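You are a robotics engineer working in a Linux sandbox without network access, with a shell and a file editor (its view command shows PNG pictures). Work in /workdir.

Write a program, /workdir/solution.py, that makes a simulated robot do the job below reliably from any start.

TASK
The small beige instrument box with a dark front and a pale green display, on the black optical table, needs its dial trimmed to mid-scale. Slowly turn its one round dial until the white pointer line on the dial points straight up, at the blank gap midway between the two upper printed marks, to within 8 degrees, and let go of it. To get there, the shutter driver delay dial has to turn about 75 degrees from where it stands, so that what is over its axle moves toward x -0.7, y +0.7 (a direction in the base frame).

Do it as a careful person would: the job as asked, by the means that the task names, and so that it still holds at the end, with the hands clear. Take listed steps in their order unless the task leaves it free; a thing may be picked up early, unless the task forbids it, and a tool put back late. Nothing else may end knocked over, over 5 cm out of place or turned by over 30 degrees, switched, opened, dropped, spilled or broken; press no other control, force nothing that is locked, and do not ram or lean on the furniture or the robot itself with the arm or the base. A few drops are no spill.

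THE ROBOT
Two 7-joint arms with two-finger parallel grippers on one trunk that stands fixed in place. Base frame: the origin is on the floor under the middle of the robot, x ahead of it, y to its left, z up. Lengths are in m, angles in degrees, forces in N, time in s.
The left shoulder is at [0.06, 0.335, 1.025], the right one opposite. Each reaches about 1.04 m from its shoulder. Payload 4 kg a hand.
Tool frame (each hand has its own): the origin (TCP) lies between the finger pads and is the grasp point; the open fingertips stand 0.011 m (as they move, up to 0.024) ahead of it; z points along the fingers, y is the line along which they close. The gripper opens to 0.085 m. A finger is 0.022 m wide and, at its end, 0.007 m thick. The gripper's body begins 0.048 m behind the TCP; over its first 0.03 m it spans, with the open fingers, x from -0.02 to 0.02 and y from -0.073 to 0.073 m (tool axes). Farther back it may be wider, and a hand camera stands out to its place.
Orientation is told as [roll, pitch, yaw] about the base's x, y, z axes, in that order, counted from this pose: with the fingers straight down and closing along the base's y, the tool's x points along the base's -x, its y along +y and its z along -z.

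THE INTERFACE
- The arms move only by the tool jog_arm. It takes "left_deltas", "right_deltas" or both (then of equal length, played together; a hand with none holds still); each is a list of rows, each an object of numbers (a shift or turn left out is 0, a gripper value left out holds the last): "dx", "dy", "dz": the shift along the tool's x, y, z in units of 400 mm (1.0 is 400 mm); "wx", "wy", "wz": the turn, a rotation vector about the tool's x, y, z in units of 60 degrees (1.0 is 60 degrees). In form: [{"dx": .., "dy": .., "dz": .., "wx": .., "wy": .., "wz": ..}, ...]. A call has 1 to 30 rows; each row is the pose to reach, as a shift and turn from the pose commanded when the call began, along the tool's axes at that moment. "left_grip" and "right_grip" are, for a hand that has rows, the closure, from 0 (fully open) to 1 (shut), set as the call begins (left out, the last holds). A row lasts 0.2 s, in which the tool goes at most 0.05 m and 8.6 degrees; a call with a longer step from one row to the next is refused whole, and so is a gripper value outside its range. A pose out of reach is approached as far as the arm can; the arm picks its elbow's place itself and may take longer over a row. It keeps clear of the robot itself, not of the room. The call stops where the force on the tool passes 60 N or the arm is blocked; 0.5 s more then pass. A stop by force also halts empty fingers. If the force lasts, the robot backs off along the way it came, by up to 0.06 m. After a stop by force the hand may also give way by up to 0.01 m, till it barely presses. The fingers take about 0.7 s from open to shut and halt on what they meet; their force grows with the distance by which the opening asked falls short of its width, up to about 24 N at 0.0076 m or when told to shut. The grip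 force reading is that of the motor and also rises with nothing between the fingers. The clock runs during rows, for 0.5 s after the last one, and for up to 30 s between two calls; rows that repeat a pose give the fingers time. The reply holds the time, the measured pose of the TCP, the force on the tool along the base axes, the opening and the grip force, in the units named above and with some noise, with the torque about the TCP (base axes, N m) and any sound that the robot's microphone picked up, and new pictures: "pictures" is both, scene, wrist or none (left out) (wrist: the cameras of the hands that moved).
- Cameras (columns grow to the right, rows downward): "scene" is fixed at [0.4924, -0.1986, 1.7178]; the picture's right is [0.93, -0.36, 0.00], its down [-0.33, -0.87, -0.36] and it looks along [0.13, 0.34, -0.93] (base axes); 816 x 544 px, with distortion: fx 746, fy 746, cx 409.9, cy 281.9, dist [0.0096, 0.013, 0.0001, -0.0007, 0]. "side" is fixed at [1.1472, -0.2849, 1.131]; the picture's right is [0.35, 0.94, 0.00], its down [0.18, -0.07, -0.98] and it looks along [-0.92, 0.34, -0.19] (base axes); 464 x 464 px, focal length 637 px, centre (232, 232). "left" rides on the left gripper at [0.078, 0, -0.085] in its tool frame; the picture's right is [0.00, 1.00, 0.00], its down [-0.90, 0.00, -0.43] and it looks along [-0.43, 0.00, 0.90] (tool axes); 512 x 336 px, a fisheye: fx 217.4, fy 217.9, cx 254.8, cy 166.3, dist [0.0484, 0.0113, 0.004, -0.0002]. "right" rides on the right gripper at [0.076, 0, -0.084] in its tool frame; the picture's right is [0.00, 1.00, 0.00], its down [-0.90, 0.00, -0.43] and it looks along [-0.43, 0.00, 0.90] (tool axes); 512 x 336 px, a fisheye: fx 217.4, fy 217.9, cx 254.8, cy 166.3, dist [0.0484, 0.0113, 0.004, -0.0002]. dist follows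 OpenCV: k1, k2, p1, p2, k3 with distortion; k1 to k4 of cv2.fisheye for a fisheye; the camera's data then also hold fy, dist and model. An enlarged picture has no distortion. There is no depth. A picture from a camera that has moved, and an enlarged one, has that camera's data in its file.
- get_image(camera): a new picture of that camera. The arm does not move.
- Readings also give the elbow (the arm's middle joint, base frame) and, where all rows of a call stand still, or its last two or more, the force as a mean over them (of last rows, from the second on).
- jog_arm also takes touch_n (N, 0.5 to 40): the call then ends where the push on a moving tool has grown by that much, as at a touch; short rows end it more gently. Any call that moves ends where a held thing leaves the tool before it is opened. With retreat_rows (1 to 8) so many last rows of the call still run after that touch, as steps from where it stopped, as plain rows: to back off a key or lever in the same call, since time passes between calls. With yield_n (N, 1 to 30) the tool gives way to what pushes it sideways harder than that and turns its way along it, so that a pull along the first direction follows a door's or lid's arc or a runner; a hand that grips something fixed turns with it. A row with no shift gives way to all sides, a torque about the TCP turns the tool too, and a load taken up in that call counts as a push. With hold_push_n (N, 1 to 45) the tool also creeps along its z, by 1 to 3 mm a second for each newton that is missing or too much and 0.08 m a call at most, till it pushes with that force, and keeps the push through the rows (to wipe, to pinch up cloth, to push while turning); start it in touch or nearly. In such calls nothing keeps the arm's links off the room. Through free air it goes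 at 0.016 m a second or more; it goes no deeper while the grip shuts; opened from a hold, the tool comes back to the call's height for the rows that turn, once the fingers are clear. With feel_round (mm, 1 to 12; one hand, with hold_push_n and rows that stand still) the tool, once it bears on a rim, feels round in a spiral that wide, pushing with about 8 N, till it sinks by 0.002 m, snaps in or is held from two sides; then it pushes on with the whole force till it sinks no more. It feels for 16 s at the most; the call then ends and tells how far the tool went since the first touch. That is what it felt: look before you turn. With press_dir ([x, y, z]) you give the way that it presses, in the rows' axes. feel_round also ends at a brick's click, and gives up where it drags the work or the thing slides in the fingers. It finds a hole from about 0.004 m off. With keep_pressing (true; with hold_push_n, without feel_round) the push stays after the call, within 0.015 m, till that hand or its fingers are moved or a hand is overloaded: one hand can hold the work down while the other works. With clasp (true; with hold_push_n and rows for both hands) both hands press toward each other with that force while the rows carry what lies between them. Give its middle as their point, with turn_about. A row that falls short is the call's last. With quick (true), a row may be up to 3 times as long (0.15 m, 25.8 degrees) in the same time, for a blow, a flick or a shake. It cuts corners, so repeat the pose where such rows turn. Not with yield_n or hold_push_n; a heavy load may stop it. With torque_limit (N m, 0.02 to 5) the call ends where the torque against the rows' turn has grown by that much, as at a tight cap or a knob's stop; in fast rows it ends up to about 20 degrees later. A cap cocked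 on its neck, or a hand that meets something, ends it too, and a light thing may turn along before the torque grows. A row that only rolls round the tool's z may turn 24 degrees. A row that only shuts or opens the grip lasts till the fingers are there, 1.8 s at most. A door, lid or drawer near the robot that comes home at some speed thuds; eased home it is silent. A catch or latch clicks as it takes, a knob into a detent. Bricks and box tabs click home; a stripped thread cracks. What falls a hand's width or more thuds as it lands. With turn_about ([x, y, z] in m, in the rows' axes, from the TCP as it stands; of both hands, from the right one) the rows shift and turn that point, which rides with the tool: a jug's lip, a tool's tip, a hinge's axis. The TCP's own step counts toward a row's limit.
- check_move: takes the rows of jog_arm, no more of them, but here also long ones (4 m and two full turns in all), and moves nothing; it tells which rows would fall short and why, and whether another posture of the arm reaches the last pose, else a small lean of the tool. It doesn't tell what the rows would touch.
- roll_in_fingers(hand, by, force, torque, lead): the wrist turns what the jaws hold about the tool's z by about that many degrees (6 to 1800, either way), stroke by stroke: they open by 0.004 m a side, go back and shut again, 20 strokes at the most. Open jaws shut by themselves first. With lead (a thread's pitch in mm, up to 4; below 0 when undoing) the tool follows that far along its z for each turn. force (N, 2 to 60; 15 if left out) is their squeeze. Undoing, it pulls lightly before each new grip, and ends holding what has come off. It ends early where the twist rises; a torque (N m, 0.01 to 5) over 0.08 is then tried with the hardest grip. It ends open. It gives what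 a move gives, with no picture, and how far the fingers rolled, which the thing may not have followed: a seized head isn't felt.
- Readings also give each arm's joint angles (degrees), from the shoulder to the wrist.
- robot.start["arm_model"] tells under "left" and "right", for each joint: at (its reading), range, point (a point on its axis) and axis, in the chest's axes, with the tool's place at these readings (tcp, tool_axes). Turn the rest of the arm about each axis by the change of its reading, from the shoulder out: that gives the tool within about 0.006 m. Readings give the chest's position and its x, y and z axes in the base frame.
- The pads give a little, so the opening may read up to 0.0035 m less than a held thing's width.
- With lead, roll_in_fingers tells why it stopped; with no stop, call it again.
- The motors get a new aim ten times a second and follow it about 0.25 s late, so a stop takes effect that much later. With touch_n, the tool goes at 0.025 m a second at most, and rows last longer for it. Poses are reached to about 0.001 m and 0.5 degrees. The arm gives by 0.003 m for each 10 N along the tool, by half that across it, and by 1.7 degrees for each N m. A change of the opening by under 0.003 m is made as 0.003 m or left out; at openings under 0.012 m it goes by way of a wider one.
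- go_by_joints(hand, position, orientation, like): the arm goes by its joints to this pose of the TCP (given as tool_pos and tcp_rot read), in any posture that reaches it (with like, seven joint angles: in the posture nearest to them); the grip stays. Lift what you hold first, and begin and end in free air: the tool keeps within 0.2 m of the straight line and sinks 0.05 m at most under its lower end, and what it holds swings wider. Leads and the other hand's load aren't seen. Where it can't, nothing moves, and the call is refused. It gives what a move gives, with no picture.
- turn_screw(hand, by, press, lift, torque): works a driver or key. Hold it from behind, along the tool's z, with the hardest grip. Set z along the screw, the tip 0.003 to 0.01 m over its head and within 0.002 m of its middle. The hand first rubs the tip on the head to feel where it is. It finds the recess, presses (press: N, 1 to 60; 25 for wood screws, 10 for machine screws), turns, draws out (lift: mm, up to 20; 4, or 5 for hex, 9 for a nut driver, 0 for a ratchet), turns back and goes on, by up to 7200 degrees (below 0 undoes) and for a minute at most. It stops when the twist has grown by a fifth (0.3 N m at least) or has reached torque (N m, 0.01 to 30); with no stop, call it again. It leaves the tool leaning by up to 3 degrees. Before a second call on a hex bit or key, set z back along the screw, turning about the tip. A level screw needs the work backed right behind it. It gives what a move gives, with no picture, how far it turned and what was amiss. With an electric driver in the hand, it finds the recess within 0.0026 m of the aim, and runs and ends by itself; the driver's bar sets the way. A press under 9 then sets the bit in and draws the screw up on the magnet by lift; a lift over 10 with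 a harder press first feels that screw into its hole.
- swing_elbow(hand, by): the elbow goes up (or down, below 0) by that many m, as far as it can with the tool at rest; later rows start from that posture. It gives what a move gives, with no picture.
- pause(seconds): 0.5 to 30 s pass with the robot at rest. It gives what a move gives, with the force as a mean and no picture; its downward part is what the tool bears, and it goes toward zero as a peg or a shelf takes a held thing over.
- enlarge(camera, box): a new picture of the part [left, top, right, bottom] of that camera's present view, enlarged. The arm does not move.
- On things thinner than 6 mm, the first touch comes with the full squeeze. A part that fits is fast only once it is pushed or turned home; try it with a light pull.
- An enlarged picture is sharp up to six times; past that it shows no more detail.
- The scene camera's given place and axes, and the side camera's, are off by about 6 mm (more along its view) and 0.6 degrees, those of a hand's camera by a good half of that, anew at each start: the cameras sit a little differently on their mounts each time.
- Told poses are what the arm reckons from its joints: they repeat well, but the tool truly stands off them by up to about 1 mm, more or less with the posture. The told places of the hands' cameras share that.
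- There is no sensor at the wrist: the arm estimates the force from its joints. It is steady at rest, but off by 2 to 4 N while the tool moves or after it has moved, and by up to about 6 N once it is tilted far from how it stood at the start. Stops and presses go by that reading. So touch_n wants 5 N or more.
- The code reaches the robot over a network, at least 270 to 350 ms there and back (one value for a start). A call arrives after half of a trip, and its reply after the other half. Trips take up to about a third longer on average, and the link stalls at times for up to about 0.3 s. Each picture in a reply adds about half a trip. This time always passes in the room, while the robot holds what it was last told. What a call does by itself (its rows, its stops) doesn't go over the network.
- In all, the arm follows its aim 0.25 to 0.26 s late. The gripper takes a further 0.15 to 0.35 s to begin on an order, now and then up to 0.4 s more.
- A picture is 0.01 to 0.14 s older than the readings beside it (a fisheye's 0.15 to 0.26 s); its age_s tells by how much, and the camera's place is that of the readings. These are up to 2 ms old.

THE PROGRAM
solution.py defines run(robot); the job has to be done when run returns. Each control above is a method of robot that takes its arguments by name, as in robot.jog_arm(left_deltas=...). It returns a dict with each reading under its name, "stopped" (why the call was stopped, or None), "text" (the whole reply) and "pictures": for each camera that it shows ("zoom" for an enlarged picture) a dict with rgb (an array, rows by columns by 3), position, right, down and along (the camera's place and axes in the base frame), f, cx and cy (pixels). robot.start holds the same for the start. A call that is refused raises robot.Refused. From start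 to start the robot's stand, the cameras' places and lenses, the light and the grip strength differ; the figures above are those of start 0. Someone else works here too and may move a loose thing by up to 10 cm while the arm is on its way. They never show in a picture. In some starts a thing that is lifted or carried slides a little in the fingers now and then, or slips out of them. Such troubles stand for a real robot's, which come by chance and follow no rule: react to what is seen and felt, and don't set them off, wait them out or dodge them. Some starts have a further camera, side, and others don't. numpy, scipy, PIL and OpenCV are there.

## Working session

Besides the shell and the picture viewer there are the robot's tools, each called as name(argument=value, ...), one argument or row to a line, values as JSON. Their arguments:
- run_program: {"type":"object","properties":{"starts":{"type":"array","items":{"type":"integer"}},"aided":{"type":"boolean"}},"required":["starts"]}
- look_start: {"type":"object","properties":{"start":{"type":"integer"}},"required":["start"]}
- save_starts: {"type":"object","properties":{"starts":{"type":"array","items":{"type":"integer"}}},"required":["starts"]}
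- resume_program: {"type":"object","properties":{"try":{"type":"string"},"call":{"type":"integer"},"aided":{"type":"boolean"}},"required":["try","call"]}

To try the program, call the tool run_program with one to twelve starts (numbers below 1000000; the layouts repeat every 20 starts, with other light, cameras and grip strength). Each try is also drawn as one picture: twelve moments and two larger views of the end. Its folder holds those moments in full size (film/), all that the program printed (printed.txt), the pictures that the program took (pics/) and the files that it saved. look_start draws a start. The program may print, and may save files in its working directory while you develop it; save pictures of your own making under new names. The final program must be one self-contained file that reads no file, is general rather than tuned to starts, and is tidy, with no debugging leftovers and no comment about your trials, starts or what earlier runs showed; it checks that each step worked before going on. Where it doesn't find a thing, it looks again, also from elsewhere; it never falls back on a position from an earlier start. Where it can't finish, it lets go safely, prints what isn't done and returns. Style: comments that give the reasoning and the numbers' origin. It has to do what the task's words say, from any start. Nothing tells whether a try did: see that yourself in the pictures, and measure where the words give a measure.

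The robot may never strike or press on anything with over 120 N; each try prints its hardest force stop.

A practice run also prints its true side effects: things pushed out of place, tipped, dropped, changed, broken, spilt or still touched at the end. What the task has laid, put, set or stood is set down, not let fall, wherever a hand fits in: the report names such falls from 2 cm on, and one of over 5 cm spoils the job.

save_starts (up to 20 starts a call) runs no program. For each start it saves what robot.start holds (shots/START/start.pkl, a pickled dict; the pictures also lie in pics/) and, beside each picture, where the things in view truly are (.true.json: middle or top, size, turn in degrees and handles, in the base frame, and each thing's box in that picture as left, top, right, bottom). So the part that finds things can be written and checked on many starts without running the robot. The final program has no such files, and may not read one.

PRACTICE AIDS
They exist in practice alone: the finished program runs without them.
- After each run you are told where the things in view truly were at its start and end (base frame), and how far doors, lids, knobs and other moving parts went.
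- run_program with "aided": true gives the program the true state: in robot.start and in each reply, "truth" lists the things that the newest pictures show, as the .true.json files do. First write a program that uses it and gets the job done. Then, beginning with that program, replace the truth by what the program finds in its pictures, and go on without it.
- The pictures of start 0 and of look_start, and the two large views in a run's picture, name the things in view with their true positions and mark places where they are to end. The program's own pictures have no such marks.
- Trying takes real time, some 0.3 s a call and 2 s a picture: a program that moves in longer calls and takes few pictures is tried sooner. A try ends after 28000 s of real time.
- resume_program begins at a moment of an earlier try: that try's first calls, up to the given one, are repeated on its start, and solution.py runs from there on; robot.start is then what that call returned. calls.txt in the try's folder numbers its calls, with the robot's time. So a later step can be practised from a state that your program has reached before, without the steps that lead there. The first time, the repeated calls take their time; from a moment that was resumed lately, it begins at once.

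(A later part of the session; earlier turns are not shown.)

View /workdir/m0.png

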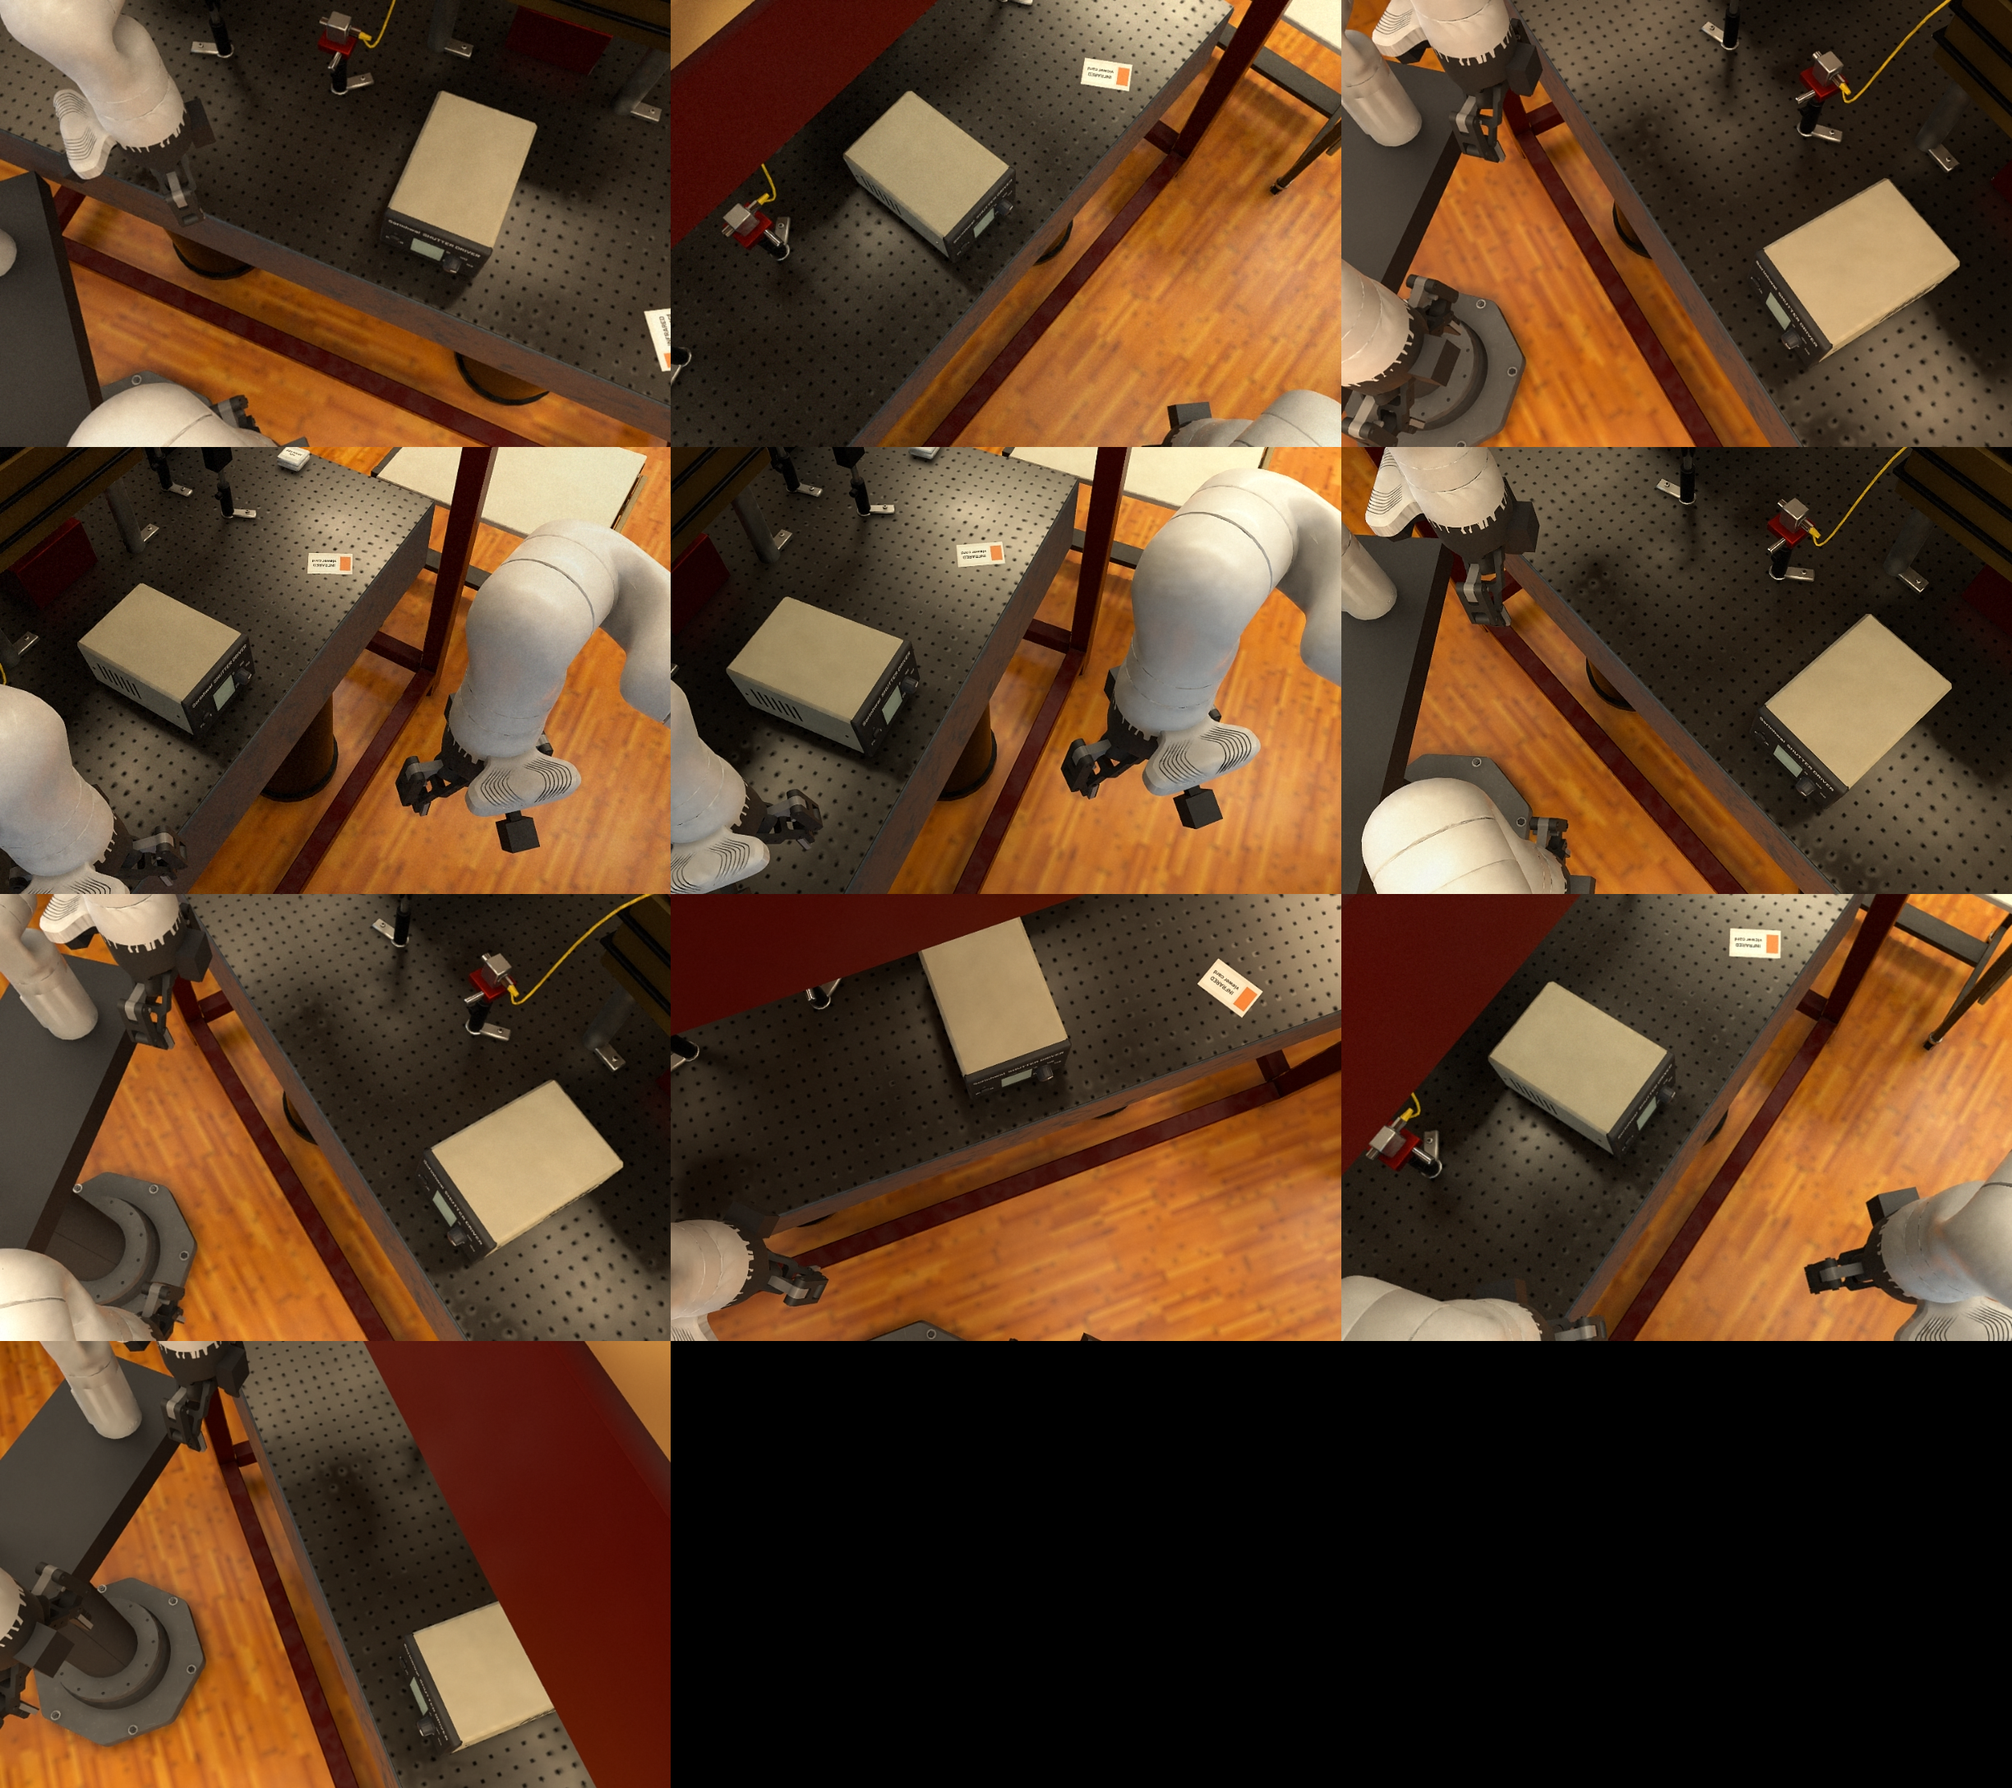

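View /workdir/m1.png

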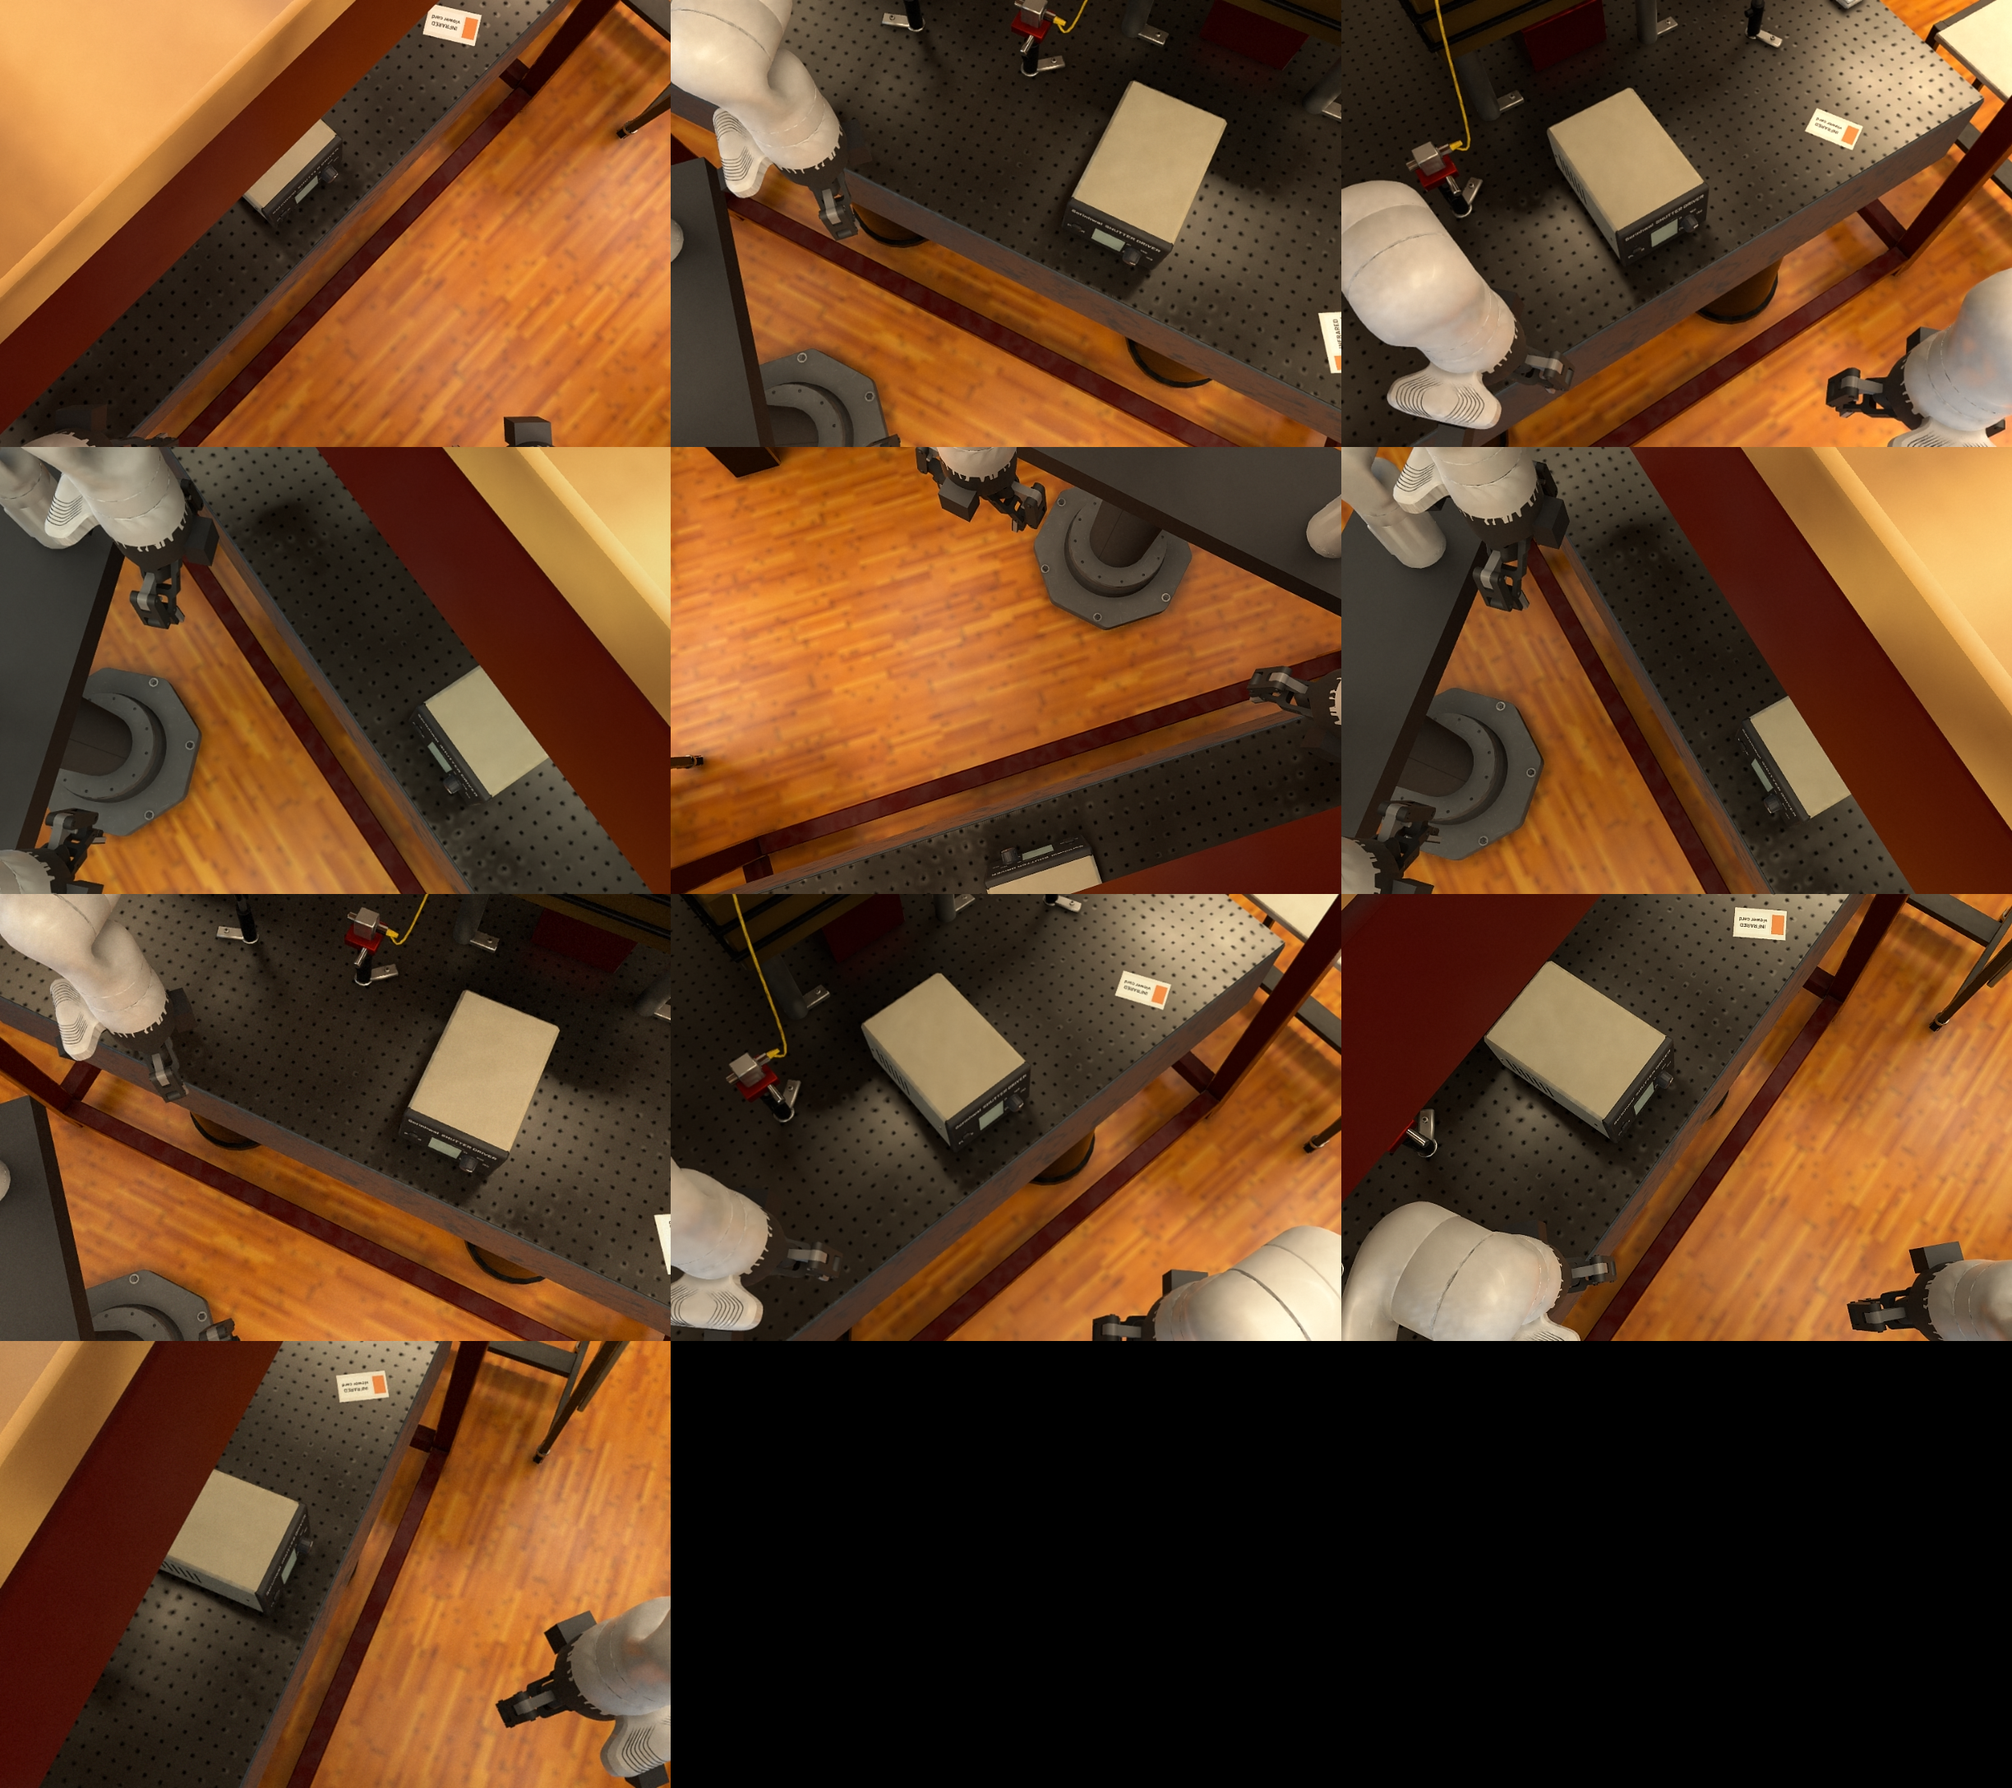

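```bash
cd /workdir; cat > kin.py <<'E'
import numpy as np, pickle
from scipy.spatial.transform import Rotation as Rot
from scipy.optimize import least_squares
def fk(m,q,chest=np.array([0,0,1.025])):
    R=np.eye(3);t=np.zeros(3);pts=[]
    for a0,a,p,ax in zip(m['at'],q,m['point'],m['axis']):
        p=np.array(p);pts.append(R@p+t+chest)
        r=Rot.from_rotvec(np.radians(a-a0)*np.array(ax)/np.linalg.norm(ax)).as_matrix()
        t=R@(p-r@p)+t;R=R@r
    return R@np.array(m['tcp'])+t+chest,R@np.array(m['tool_axes']).T,pts
if __name__=='__main__':
    s=pickle.load(open('shots/0/start.pkl','rb'));m=s['arm_model']['right']
    n=np.array([.7071,.7071,0]);x=np.array([0,0,1.]);R=np.c_[x,np.cross(n,x),n]
    rng=np.random.default_rng(0)
    for P in ([.732,-.01,.903],[.803,.06,.903]):
      for back in (0.0,0.15):
        p=np.array(P)-back*n
        for k in range(5):
            q0=np.array(m['at'])+rng.normal(size=7)*40*(k>0);q0[6]=0
            lo,hi=np.array(m['range']).T;q0=np.clip(q0,lo+1,hi-1)
            def f(q):
                a,b,_=fk(m,q);return np.r_[(a-p)*1000,np.degrees(Rot.from_matrix(b@R.T).as_rotvec())*5,(q-q0)*.01]
            r=least_squares(f,q0,bounds=(lo,hi));print(back,r.x.round(0),round(r.cost,1),fk(m,r.x)[2][3].round(2))
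E
python3 kin.py
cat > solution.py <<'E'
import numpy as np, pickle
from scipy.spatial.transform import Rotation as Rot
DOWN=np.diag([-1.,1,-1])
def pose(r): return np.array(r['right_tool_pos']),Rot.from_euler('xyz',r['right_tcp_rot'],degrees=True).as_matrix()@DOWN
def run(robot):
    S={'r':robot.start}
    S['p'],S['R']=pose(robot.start)
    def move(p,R,**k):
        p0,R0=S['p'],S['R']
        d=R0.T@(p-p0);w=np.degrees(Rot.from_matrix(R0.T@R).as_rotvec())
        n=int(max(np.linalg.norm(d)/.03,np.linalg.norm(w)/7))+1
        rows=[dict(zip(('dx','dy','dz','wx','wy','wz'),map(float,np.r_[d/.4,w/60]*i/n))) for i in range(1,n+1)]
        r=robot.jog_arm(right_deltas=rows,**k);S['r']=r;S['p'],S['R']=p,R
        print(r['text']);return r
    t={x['name']:x for x in robot.start['truth']} if isinstance(robot.start['truth'],list) else None
    if t is None: print(robot.start['truth']); t={x['name']:x for x in robot.start['truth']['things']}
    D=np.array(t['shutter driver delay dial']['centre'])
    n=np.array([.70711,.70711,0]);up=np.array([0,0,1.]);R=np.c_[up,np.cross(n,up),n]
    p,R0=pose(robot.start)
    for sg in (1,-1):
        print(robot.check_move(right_deltas=[{'wz':sg*i/2} for i in range(1,7)])['text'])
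    Rd=np.c_[n,np.cross(-up,n),-up]
    move(p,R0@Rot.from_euler('z',-70,degrees=True).as_matrix())
    move(p,Rd) 
    log=[]
    def shot(r):
        pic=r['pictures']['right']
        v=D-pic['position'];v=np.array([v@pic['right'],v@pic['down'],v@pic['along']])
        th=np.arctan2(np.hypot(*v[:2]),v[2]);u=v[:2]/np.hypot(*v[:2])*th*pic['f']+[pic['cx'],pic['cy']]
        for box in ([u[0]-110,u[1]-70,u[0]+50,u[1]+60],[u[0]-40,u[1]-35,u[0]+40,u[1]+35]):
            z=robot.enlarge(camera='right',box=[int(b) for b in box]);print(z['text']);print({k:(v if k!='rgb' else v.shape) for k,v in z['pictures']['zoom'].items()})
            log.append(z)
        log.append(r)
    shot(move(D-.2*n+.05*up,R,pictures='both'))
    shot(move(D-.10*n+.01*up,R,pictures='both',right_grip=.5))
    shot(move(D-.05*n+.01*up,R,pictures='both'))
    z=robot.get_image(camera='side')
    z=robot.enlarge(camera='scene',box=[420,240,660,480])
    pickle.dump(log,open('log.pkl','wb'))
E
```

```text
0.0 [-18.  81. -51.  99.  43. -48.  32.] 1.3 [ 0.45 -0.47  1.1 ]
0.0 [-11.  73. -37.  99.  42. -57.  18.] 0.9 [ 0.45 -0.41  1.15]
0.0 [-22.  87. -60.  98.  41. -42.  41.] 2.0 [ 0.45 -0.5   1.06]
0.0 [ -2.  68. -23.  99.  40. -66.   7.] 1.3 [ 0.45 -0.35  1.18]
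0.0 [-24.  92. -67.  98.  39. -37.  50.] 1.6 [ 0.44 -0.51  1.02]
0.15 [-40.  85. -55. 121.  48. -49.  45.] 1.5 [ 0.38 -0.6   1.07]
0.15 [-39.  84. -53. 121.  49. -51.  43.] 2.1 [ 0.38 -0.6   1.08]
0.15 [-36.  80. -49. 121.  50. -55.  38.] 1.1 [ 0.39 -0.58  1.1 ]
0.15 [-42.  89. -60. 121.  46. -44.  51.] 1.2 [ 0.37 -0.62  1.03]
0.15 [-42.  89. -59. 121.  46. -45.  50.] 1.6 [ 0.37 -0.62  1.04]
0.0 [ -7.  82. -49.  79.  43. -41.  22.] 1.2 [ 0.47 -0.39  1.09]
0.0 [ 21.  69.   6.  81.  28. -65. -19.] 1.3 [ 0.43 -0.19  1.17]
0.0 [ -13.   95.  -73.   79. -141.   28. -130.] 2.5 [ 0.47 -0.44  0.99]
0.0 [  -6.  126. -127.   79.  153.   23.  -15.] 2.1 [ 0.4  -0.38  0.78]
0.0 [  0.  75. -34.  80.  40. -49.   9.] 1.5 [ 0.47 -0.34  1.13]
0.15 [-25.  82. -53. 107.  44. -50.  36.] 1.4 [ 0.43 -0.51  1.09]
0.15 [-24.  80. -51. 107.  44. -51.  34.] 1.9 [ 0.43 -0.51  1.1 ]
0.15 [-12.  70. -30. 107.  44. -66.  16.] 1.8 [ 0.44 -0.42  1.17]
0.15 [-31.  94. -68. 107.  38. -38.  56.] 1.9 [ 0.41 -0.56  1.  ]
0.15 [  5.  64.  -5. 108.  38. -81.  -2.] 0.6 [ 0.44 -0.3   1.21]
```

```bash
cd /workdir; sed -i "s/from_euler('z',-70/from_euler('z',70/" solution.py
```

```text
(no output)
```

run_program(
  starts=[0],
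  aided=true,
)

```text
start 0: the program ran to its end; ended at 19 s after 15 calls; force stops 0; side effects: none; picture: runs/002_start0/film.png
truly, at the start (base frame, m): shutter driver delay dial middle [0.732, -0.01, 0.903], turned to 165.0 degrees (shut 0.0, open 180.0); shutter driver power button middle [0.674, 0.056, 0.899], slid to -0.0 (shut 0.0, open 0.002); first gantry mirror tilt knob middle [0.529, 0.478, 1.017], turned to 0.0 degrees (shut -180.0, open 180.0); first gantry mirror pan knob middle [0.529, 0.512, 0.983], turned to -0.0 degrees (shut -180.0, open 180.0); shutter driver middle [0.792, 0.099, 0.905], turned -45.0 degrees
truly, at the end (base frame, m): shutter driver delay dial middle [0.732, -0.01, 0.903], turned to 165.0 degrees (shut 0.0, open 180.0); shutter driver power button middle [0.674, 0.056, 0.899], slid to -0.0 (shut 0.0, open 0.002); shutter driver middle [0.792, 0.099, 0.905], turned -45.0 degrees; infrared viewer card middle [0.99, -0.212, 0.85], turned 75.0 degrees; first gantry mirror tilt knob middle [0.529, 0.478, 1.017], turned to 0.0 degrees (shut -180.0, open 180.0); first gantry mirror pan knob middle [0.529, 0.512, 0.983], turned to -0.0 degrees (shut -180.0, open 180.0)
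truly, parts that move: shutter driver delay dial turns from 0 (shut) to 180 (open) degrees: 165 at the start, 165 to 165 on the way, 165 at the end; shutter driver power button slides from 0 (shut) to 2 (open) mm: -0 at the start, -0 to -0 on the way, -0 at the end; first gantry mirror tilt knob turns from -180 (shut) to 180 (open) degrees: 0 at the start, 0 to 0 on the way, 0 at the end; first gantry mirror pan knob turns from -180 (shut) to 180 (open) degrees: -0 at the start, -0 to -0 on the way, -0 at the end
]
right_tool_pos: [0.6616, -0.0809, 0.9127]
right_tcp_rot: [-41.3, 90.0, -176.2]
right_contact_force: [1.3, -2.4, 2.2]
right_torque: [-0.94, -0.09, 0.47]
right_opening: 0.0428
right_finger_force: 0.0
right_joint angles: [13.1, 61.7, 12.0, 116.3, -142.9, 94.4, 170.1]
right_elbow: [0.423, -0.2511, 1.223]
right joints allow a turn about the tool's z of: [360.0, -50.0]
chest position: [-0.0001, 0.0001, 1.0248]
chest axes: [[1.0, 0.0, 0.0], [0.0, 1.0, 0.0], [0.0, 0.0, 1.0]]
2.92 times; it has an f, cx and cy of its own
{'position': array([ 0.6022, -0.1403,  0.9894]), 'right': array([ 7.072e-01, -7.070e-01,  1.000e-04]), 'down': array([-0.305 , -0.3053, -0.9021]), 'along': array([ 0.6379,  0.6379, -0.4316]), 'f': 634.9, 'cx': 361.3, 'cy': 280.8, 'age_s': 0.197, 'rgb': (512, 512, 3)}
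6.28 times; it has an f, cx and cy of its own
{'position': array([ 0.6022, -0.1403,  0.9896]), 'right': array([ 7.071e-01, -7.071e-01,  3.000e-04]), 'down': array([-0.3048, -0.3052, -0.9022]), 'along': array([ 0.6381,  0.6379, -0.4313]), 'f': 1366.3, 'cx': 261.1, 'cy': 270.5, 'age_s': 0.192, 'rgb': (512, 512, 3)}
clock: 16.6
left_tool_pos: [0.4339, 0.1531, 1.0842]
left_tcp_rot: [-0.1, -0.1, 0.0]
left_contact_force: [0.3, -1.1, -0.2]
left_torque: [0.12, 0.04, -0.01]
left_opening: 0.0851
left_finger_force: 0.0
left_joint angles: [1.2, 16.8, -32.9, 82.5, 9.1, 83.3, 145.9]
left_elbow: [0.178, 0.3341, 1.429]
right_tool_pos: [0.6969, -0.0451, 0.9129]
right_tcp_rot: [-7.8, 90.0, -142.6]
right_contact_force: [-0.8, -3.1, 2.3]
right_torque: [-0.83, -0.09, 0.28]
right_opening: 0.0428
right_finger_force: 0.0
right_joint angles: [16.2, 62.1, 10.5, 108.8, -146.5, 87.2, 167.1]
right_elbow: [0.4191, -0.231, 1.2199]
right joints allow a turn about the tool's z of: [360.0, -50.0]
chest position: [-0.0001, 0.0001, 1.0248]
chest axes: [[1.0, 0.0, 0.0], [0.0, 1.0, 0.0], [0.0, 0.0, 1.0]]
2.87 times; it has an f, cx and cy of its own
{'position': array([ 0.6378, -0.1047,  0.9896]), 'right': array([ 7.071e-01, -7.072e-01,  3.000e-04]), 'down': array([-0.3047, -0.3051, -0.9023]), 'along': array([ 0.6381,  0.6379, -0.4312]), 'f': 624.6, 'cx': 361.3, 'cy': 179.4, 'age_s': 0.189, 'rgb': (512, 512, 3)}
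6.19 times; it has an f, cx and cy of its own
{'position': array([ 0.6378, -0.1047,  0.9898]), 'right': array([ 7.072e-01, -7.071e-01,  5.000e-04]), 'down': array([-0.3046, -0.3053, -0.9023]), 'along': array([ 0.6381,  0.6379, -0.4312]), 'f': 1346.4, 'cx': 261.0, 'cy': 77.9, 'age_s': 0.184, 'rgb': (512, 512, 3)}
```

```bash
cd /workdir; ls -R runs/002_start0; cat runs/002_start0/calls.txt | cut -c1-200; grep -v -E "^left|chest" runs/002_start0/printed.txt | head -70
```

```text
runs/002_start0:
calls.txt
film
film.png
log.pkl
pics
printed.txt
solution.py

runs/002_start0/film:
00_0s.png
01_0s.png
02_6s.png
03_6s.png
04_11s.png
05_11s.png
06_14s.png
07_14s.png
08_17s.png
09_17s.png
10_19s.png
11_19s.png

runs/002_start0/pics:
000_left.json
000_left.png
000_right.json
000_right.png
000_scene.json
000_scene.png
000_side.json
000_side.png
006_right.json
006_right.png
006_scene.json
006_scene.png
007_zoom.json
007_zoom.png
008_zoom.json
008_zoom.png
009_right.json
009_right.png
009_scene.json
009_scene.png
010_zoom.json
010_zoom.png
011_zoom.json
011_zoom.png
012_right.json
012_right.png
012_scene.json
012_scene.png
013_zoom.json
013_zoom.png
014_zoom.json
014_zoom.png
015_side.json
015_side.png
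016_zoom.json
016_zoom.png
1 0.2 s check_move
2 0.5 s check_move
3 3.5 s jog_arm
4 6.3 s jog_arm
5 11.3 s jog_arm
6 12.0 s enlarge
7 12.4 s enlarge
8 14.2 s jog_arm
9 14.8 s enlarge
10 15.3 s enlarge
11 16.6 s jog_arm
12 17.3 s enlarge
13 17.7 s enlarge
14 18.2 s get_image
15 18.7 s enlarge
every row is in reach
right hand would fall short: row 3, 4, 5, 6 (row 3: joint 6, 7 at its end (1 is at the shoulder); short by 0.002 m and 16.0 degrees; another posture of the arm reaches the last pose)
clock: 3.5
right_tool_pos: [0.4205, -0.1871, 1.1185]
right_tcp_rot: [-0.2, -0.1, -70.0]
right_contact_force: [0.5, 1.6, 0.5]
right_torque: [-0.17, 0.15, -0.02]
right_opening: 0.0851
right_finger_force: 0.1
right_joint angles: [1.8, 11.8, -25.2, 81.1, 5.1, 88.4, 83.3]
right_elbow: [0.1441, -0.3329, 1.437]
right joints allow a turn about the tool's z of: [260.0, -140.0]
clock: 6.3
right_tool_pos: [0.4208, -0.1869, 1.1182]
right_tcp_rot: [0.1, 0.1, -135.2]
right_contact_force: [0.3, 1.4, -0.1]
right_torque: [-0.18, 0.09, 0.0]
right_opening: 0.0851
right_finger_force: 0.1
right_joint angles: [8.3, 10.8, -16.6, 81.7, 3.1, 87.8, 20.2]
right_elbow: [0.1369, -0.3239, 1.4381]
right joints allow a turn about the tool's z of: [200.0, -160.0]
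clock: 11.3
right_tool_pos: [0.5906, -0.1516, 0.9534]
right_tcp_rot: [-127.0, 90.0, 97.9]
right_contact_force: [0.9, -1.3, 1.9]
right_torque: [-0.73, -0.04, 0.26]
right_opening: 0.0851
right_finger_force: 0.1
right_joint angles: [5.9, 56.2, 17.8, 131.1, -130.7, 105.0, 174.8]
right_elbow: [0.4089, -0.3, 1.257]
right joints allow a turn about the tool's z of: [360.0, -10.0]
2.91 times; it has an f, cx and cy of its own
{'position': array([ 0.5313, -0.2108,  1.0293]), 'right': array([ 0.7065, -0.7078, -0.0027]), 'down': array([-0.3052, -0.3012, -0.9034]), 'along': array([ 0.6386,  0.639 , -0.4288]), 'f': 633.2, 'cx': 361.3, 'cy': 291.0, 'age_s': 0.202, 'rgb': (512, 512, 3)}
6.28 times; it has an f, cx and cy of its own
{'position': array([ 0.5313, -0.2108,  1.0293]), 'right': array([ 0.7065, -0.7077, -0.0028]), 'down': array([-0.3052, -0.3012, -0.9034]), 'along': array([ 0.6385,  0.6391, -0.4288]), 'f': 1364.3, 'cx': 260.7, 'cy': 290.1, 'age_s': 0.197, 'rgb': (512, 512, 3)}
clock: 14.2
right_tool_pos: [0.6616, -0.0809, 0.9127]
right_tcp_rot: [-41.3, 90.0, -176.2]
right_contact_force: [1.3, -2.4, 2.2]
right_torque: [-0.94, -0.09, 0.47]
right_opening: 0.0428
right_finger_force: 0.0
right_joint angles: [13.1, 61.7, 12.0, 116.3, -142.9, 94.4, 170.1]
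right_elbow: [0.423, -0.2511, 1.223]
right joints allow a turn about the tool's z of: [360.0, -50.0]
2.92 times; it has an f, cx and cy of its own
{'position': array([ 0.6022, -0.1403,  0.9894]), 'right': array([ 7.072e-01, -7.070e-01,  1.000e-04]), 'down': array([-0.305 , -0.3053, -0.9021]), 'along': array([ 0.6379,  0.6379, -0.4316]), 'f': 634.9, 'cx': 361.3, 'cy': 280.8, 'age_s': 0.197, 'rgb': (512, 512, 3)}
6.28 times; it has an f, cx and cy of its own
{'position': array([ 0.6022, -0.1403,  0.9896]), 'right': array([ 7.071e-01, -7.071e-01,  3.000e-04]), 'down': array([-0.3048, -0.3052, -0.9022]), 'along': array([ 0.6381,  0.6379, -0.4313]), 'f': 1366.3, 'cx': 261.1, 'cy': 270.5, 'age_s': 0.192, 'rgb': (512, 512, 3)}
clock: 16.6
right_tool_pos: [0.6969, -0.0451, 0.9129]
right_tcp_rot: [-7.8, 90.0, -142.6]
right_contact_force: [-0.8, -3.1, 2.3]
right_torque: [-0.83, -0.09, 0.28]
right_opening: 0.0428
right_finger_force: 0.0
right_joint angles: [16.2, 62.1, 10.5, 108.8, -146.5, 87.2, 167.1]
right_elbow: [0.4191, -0.231, 1.2199]
right joints allow a turn about the tool's z of: [360.0, -50.0]
2.87 times; it has an f, cx and cy of its own
{'position': array([ 0.6378, -0.1047,  0.9896]), 'right': array([ 7.071e-01, -7.072e-01,  3.000e-04]), 'down': array([-0.3047, -0.3051, -0.9023]), 'along': array([ 0.6381,  0.6379, -0.4312]), 'f': 624.6, 'cx': 361.3, 'cy': 179.4, 'age_s': 0.189, 'rgb': (512, 512, 3)}
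6.19 times; it has an f, cx and cy of its own
{'position': array([ 0.6378, -0.1047,  0.9898]), 'right': array([ 7.072e-01, -7.071e-01,  5.000e-04]), 'down': array([-0.3046, -0.3053, -0.9023]), 'along': array([ 0.6381,  0.6379, -0.4312]), 'f': 1346.4, 'cx': 261.0, 'cy': 77.9, 'age_s': 0.184, 'rgb': (512, 512, 3)}
```

View /workdir/runs/002_start0/film.png

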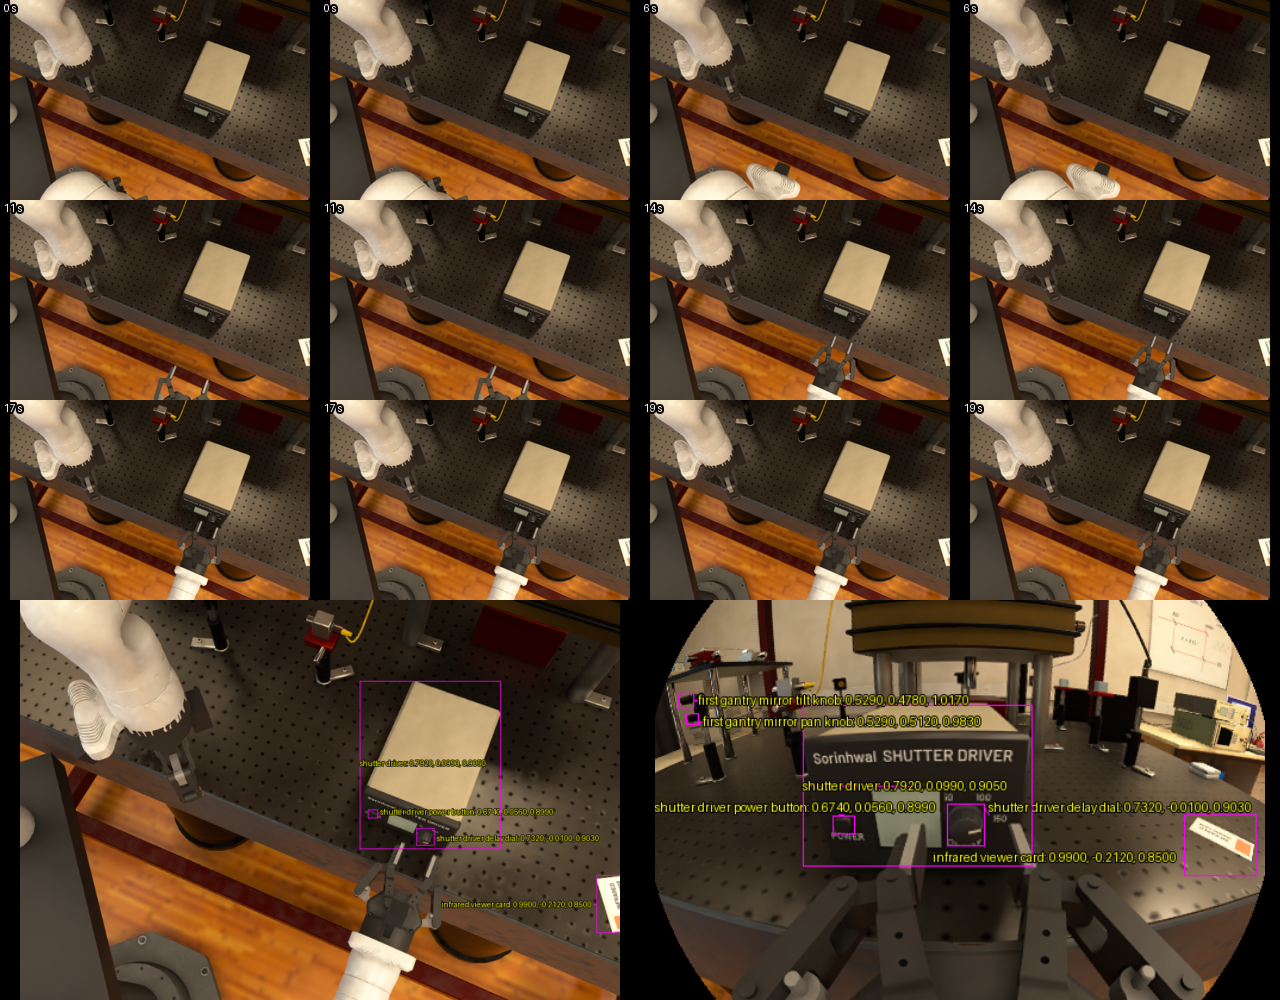

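```bash
cd /workdir; python3 -c "
from PIL import Image
P='runs/002_start0/pics/'
W=Image.new('RGB',(1536,1024+336))
for j,(a,b,c) in enumerate([('007','008','006'),('010','011','009'),('013','014','012')]):
    W.paste(Image.open(P+a+'_zoom.png'),(512*j,0));W.paste(Image.open(P+b+'_zoom.png'),(512*j,512));W.paste(Image.open(P+c+'_right.png'),(512*j,1024))
W.save('v.png')
W=Image.new('RGB',(1400,816))
W.paste(Image.open(P+'015_side.png'),(0,0));W.paste(Image.open(P+'016_zoom.png'),(470,0));W.save('v2.png')
"
```

```text
(no output)
```

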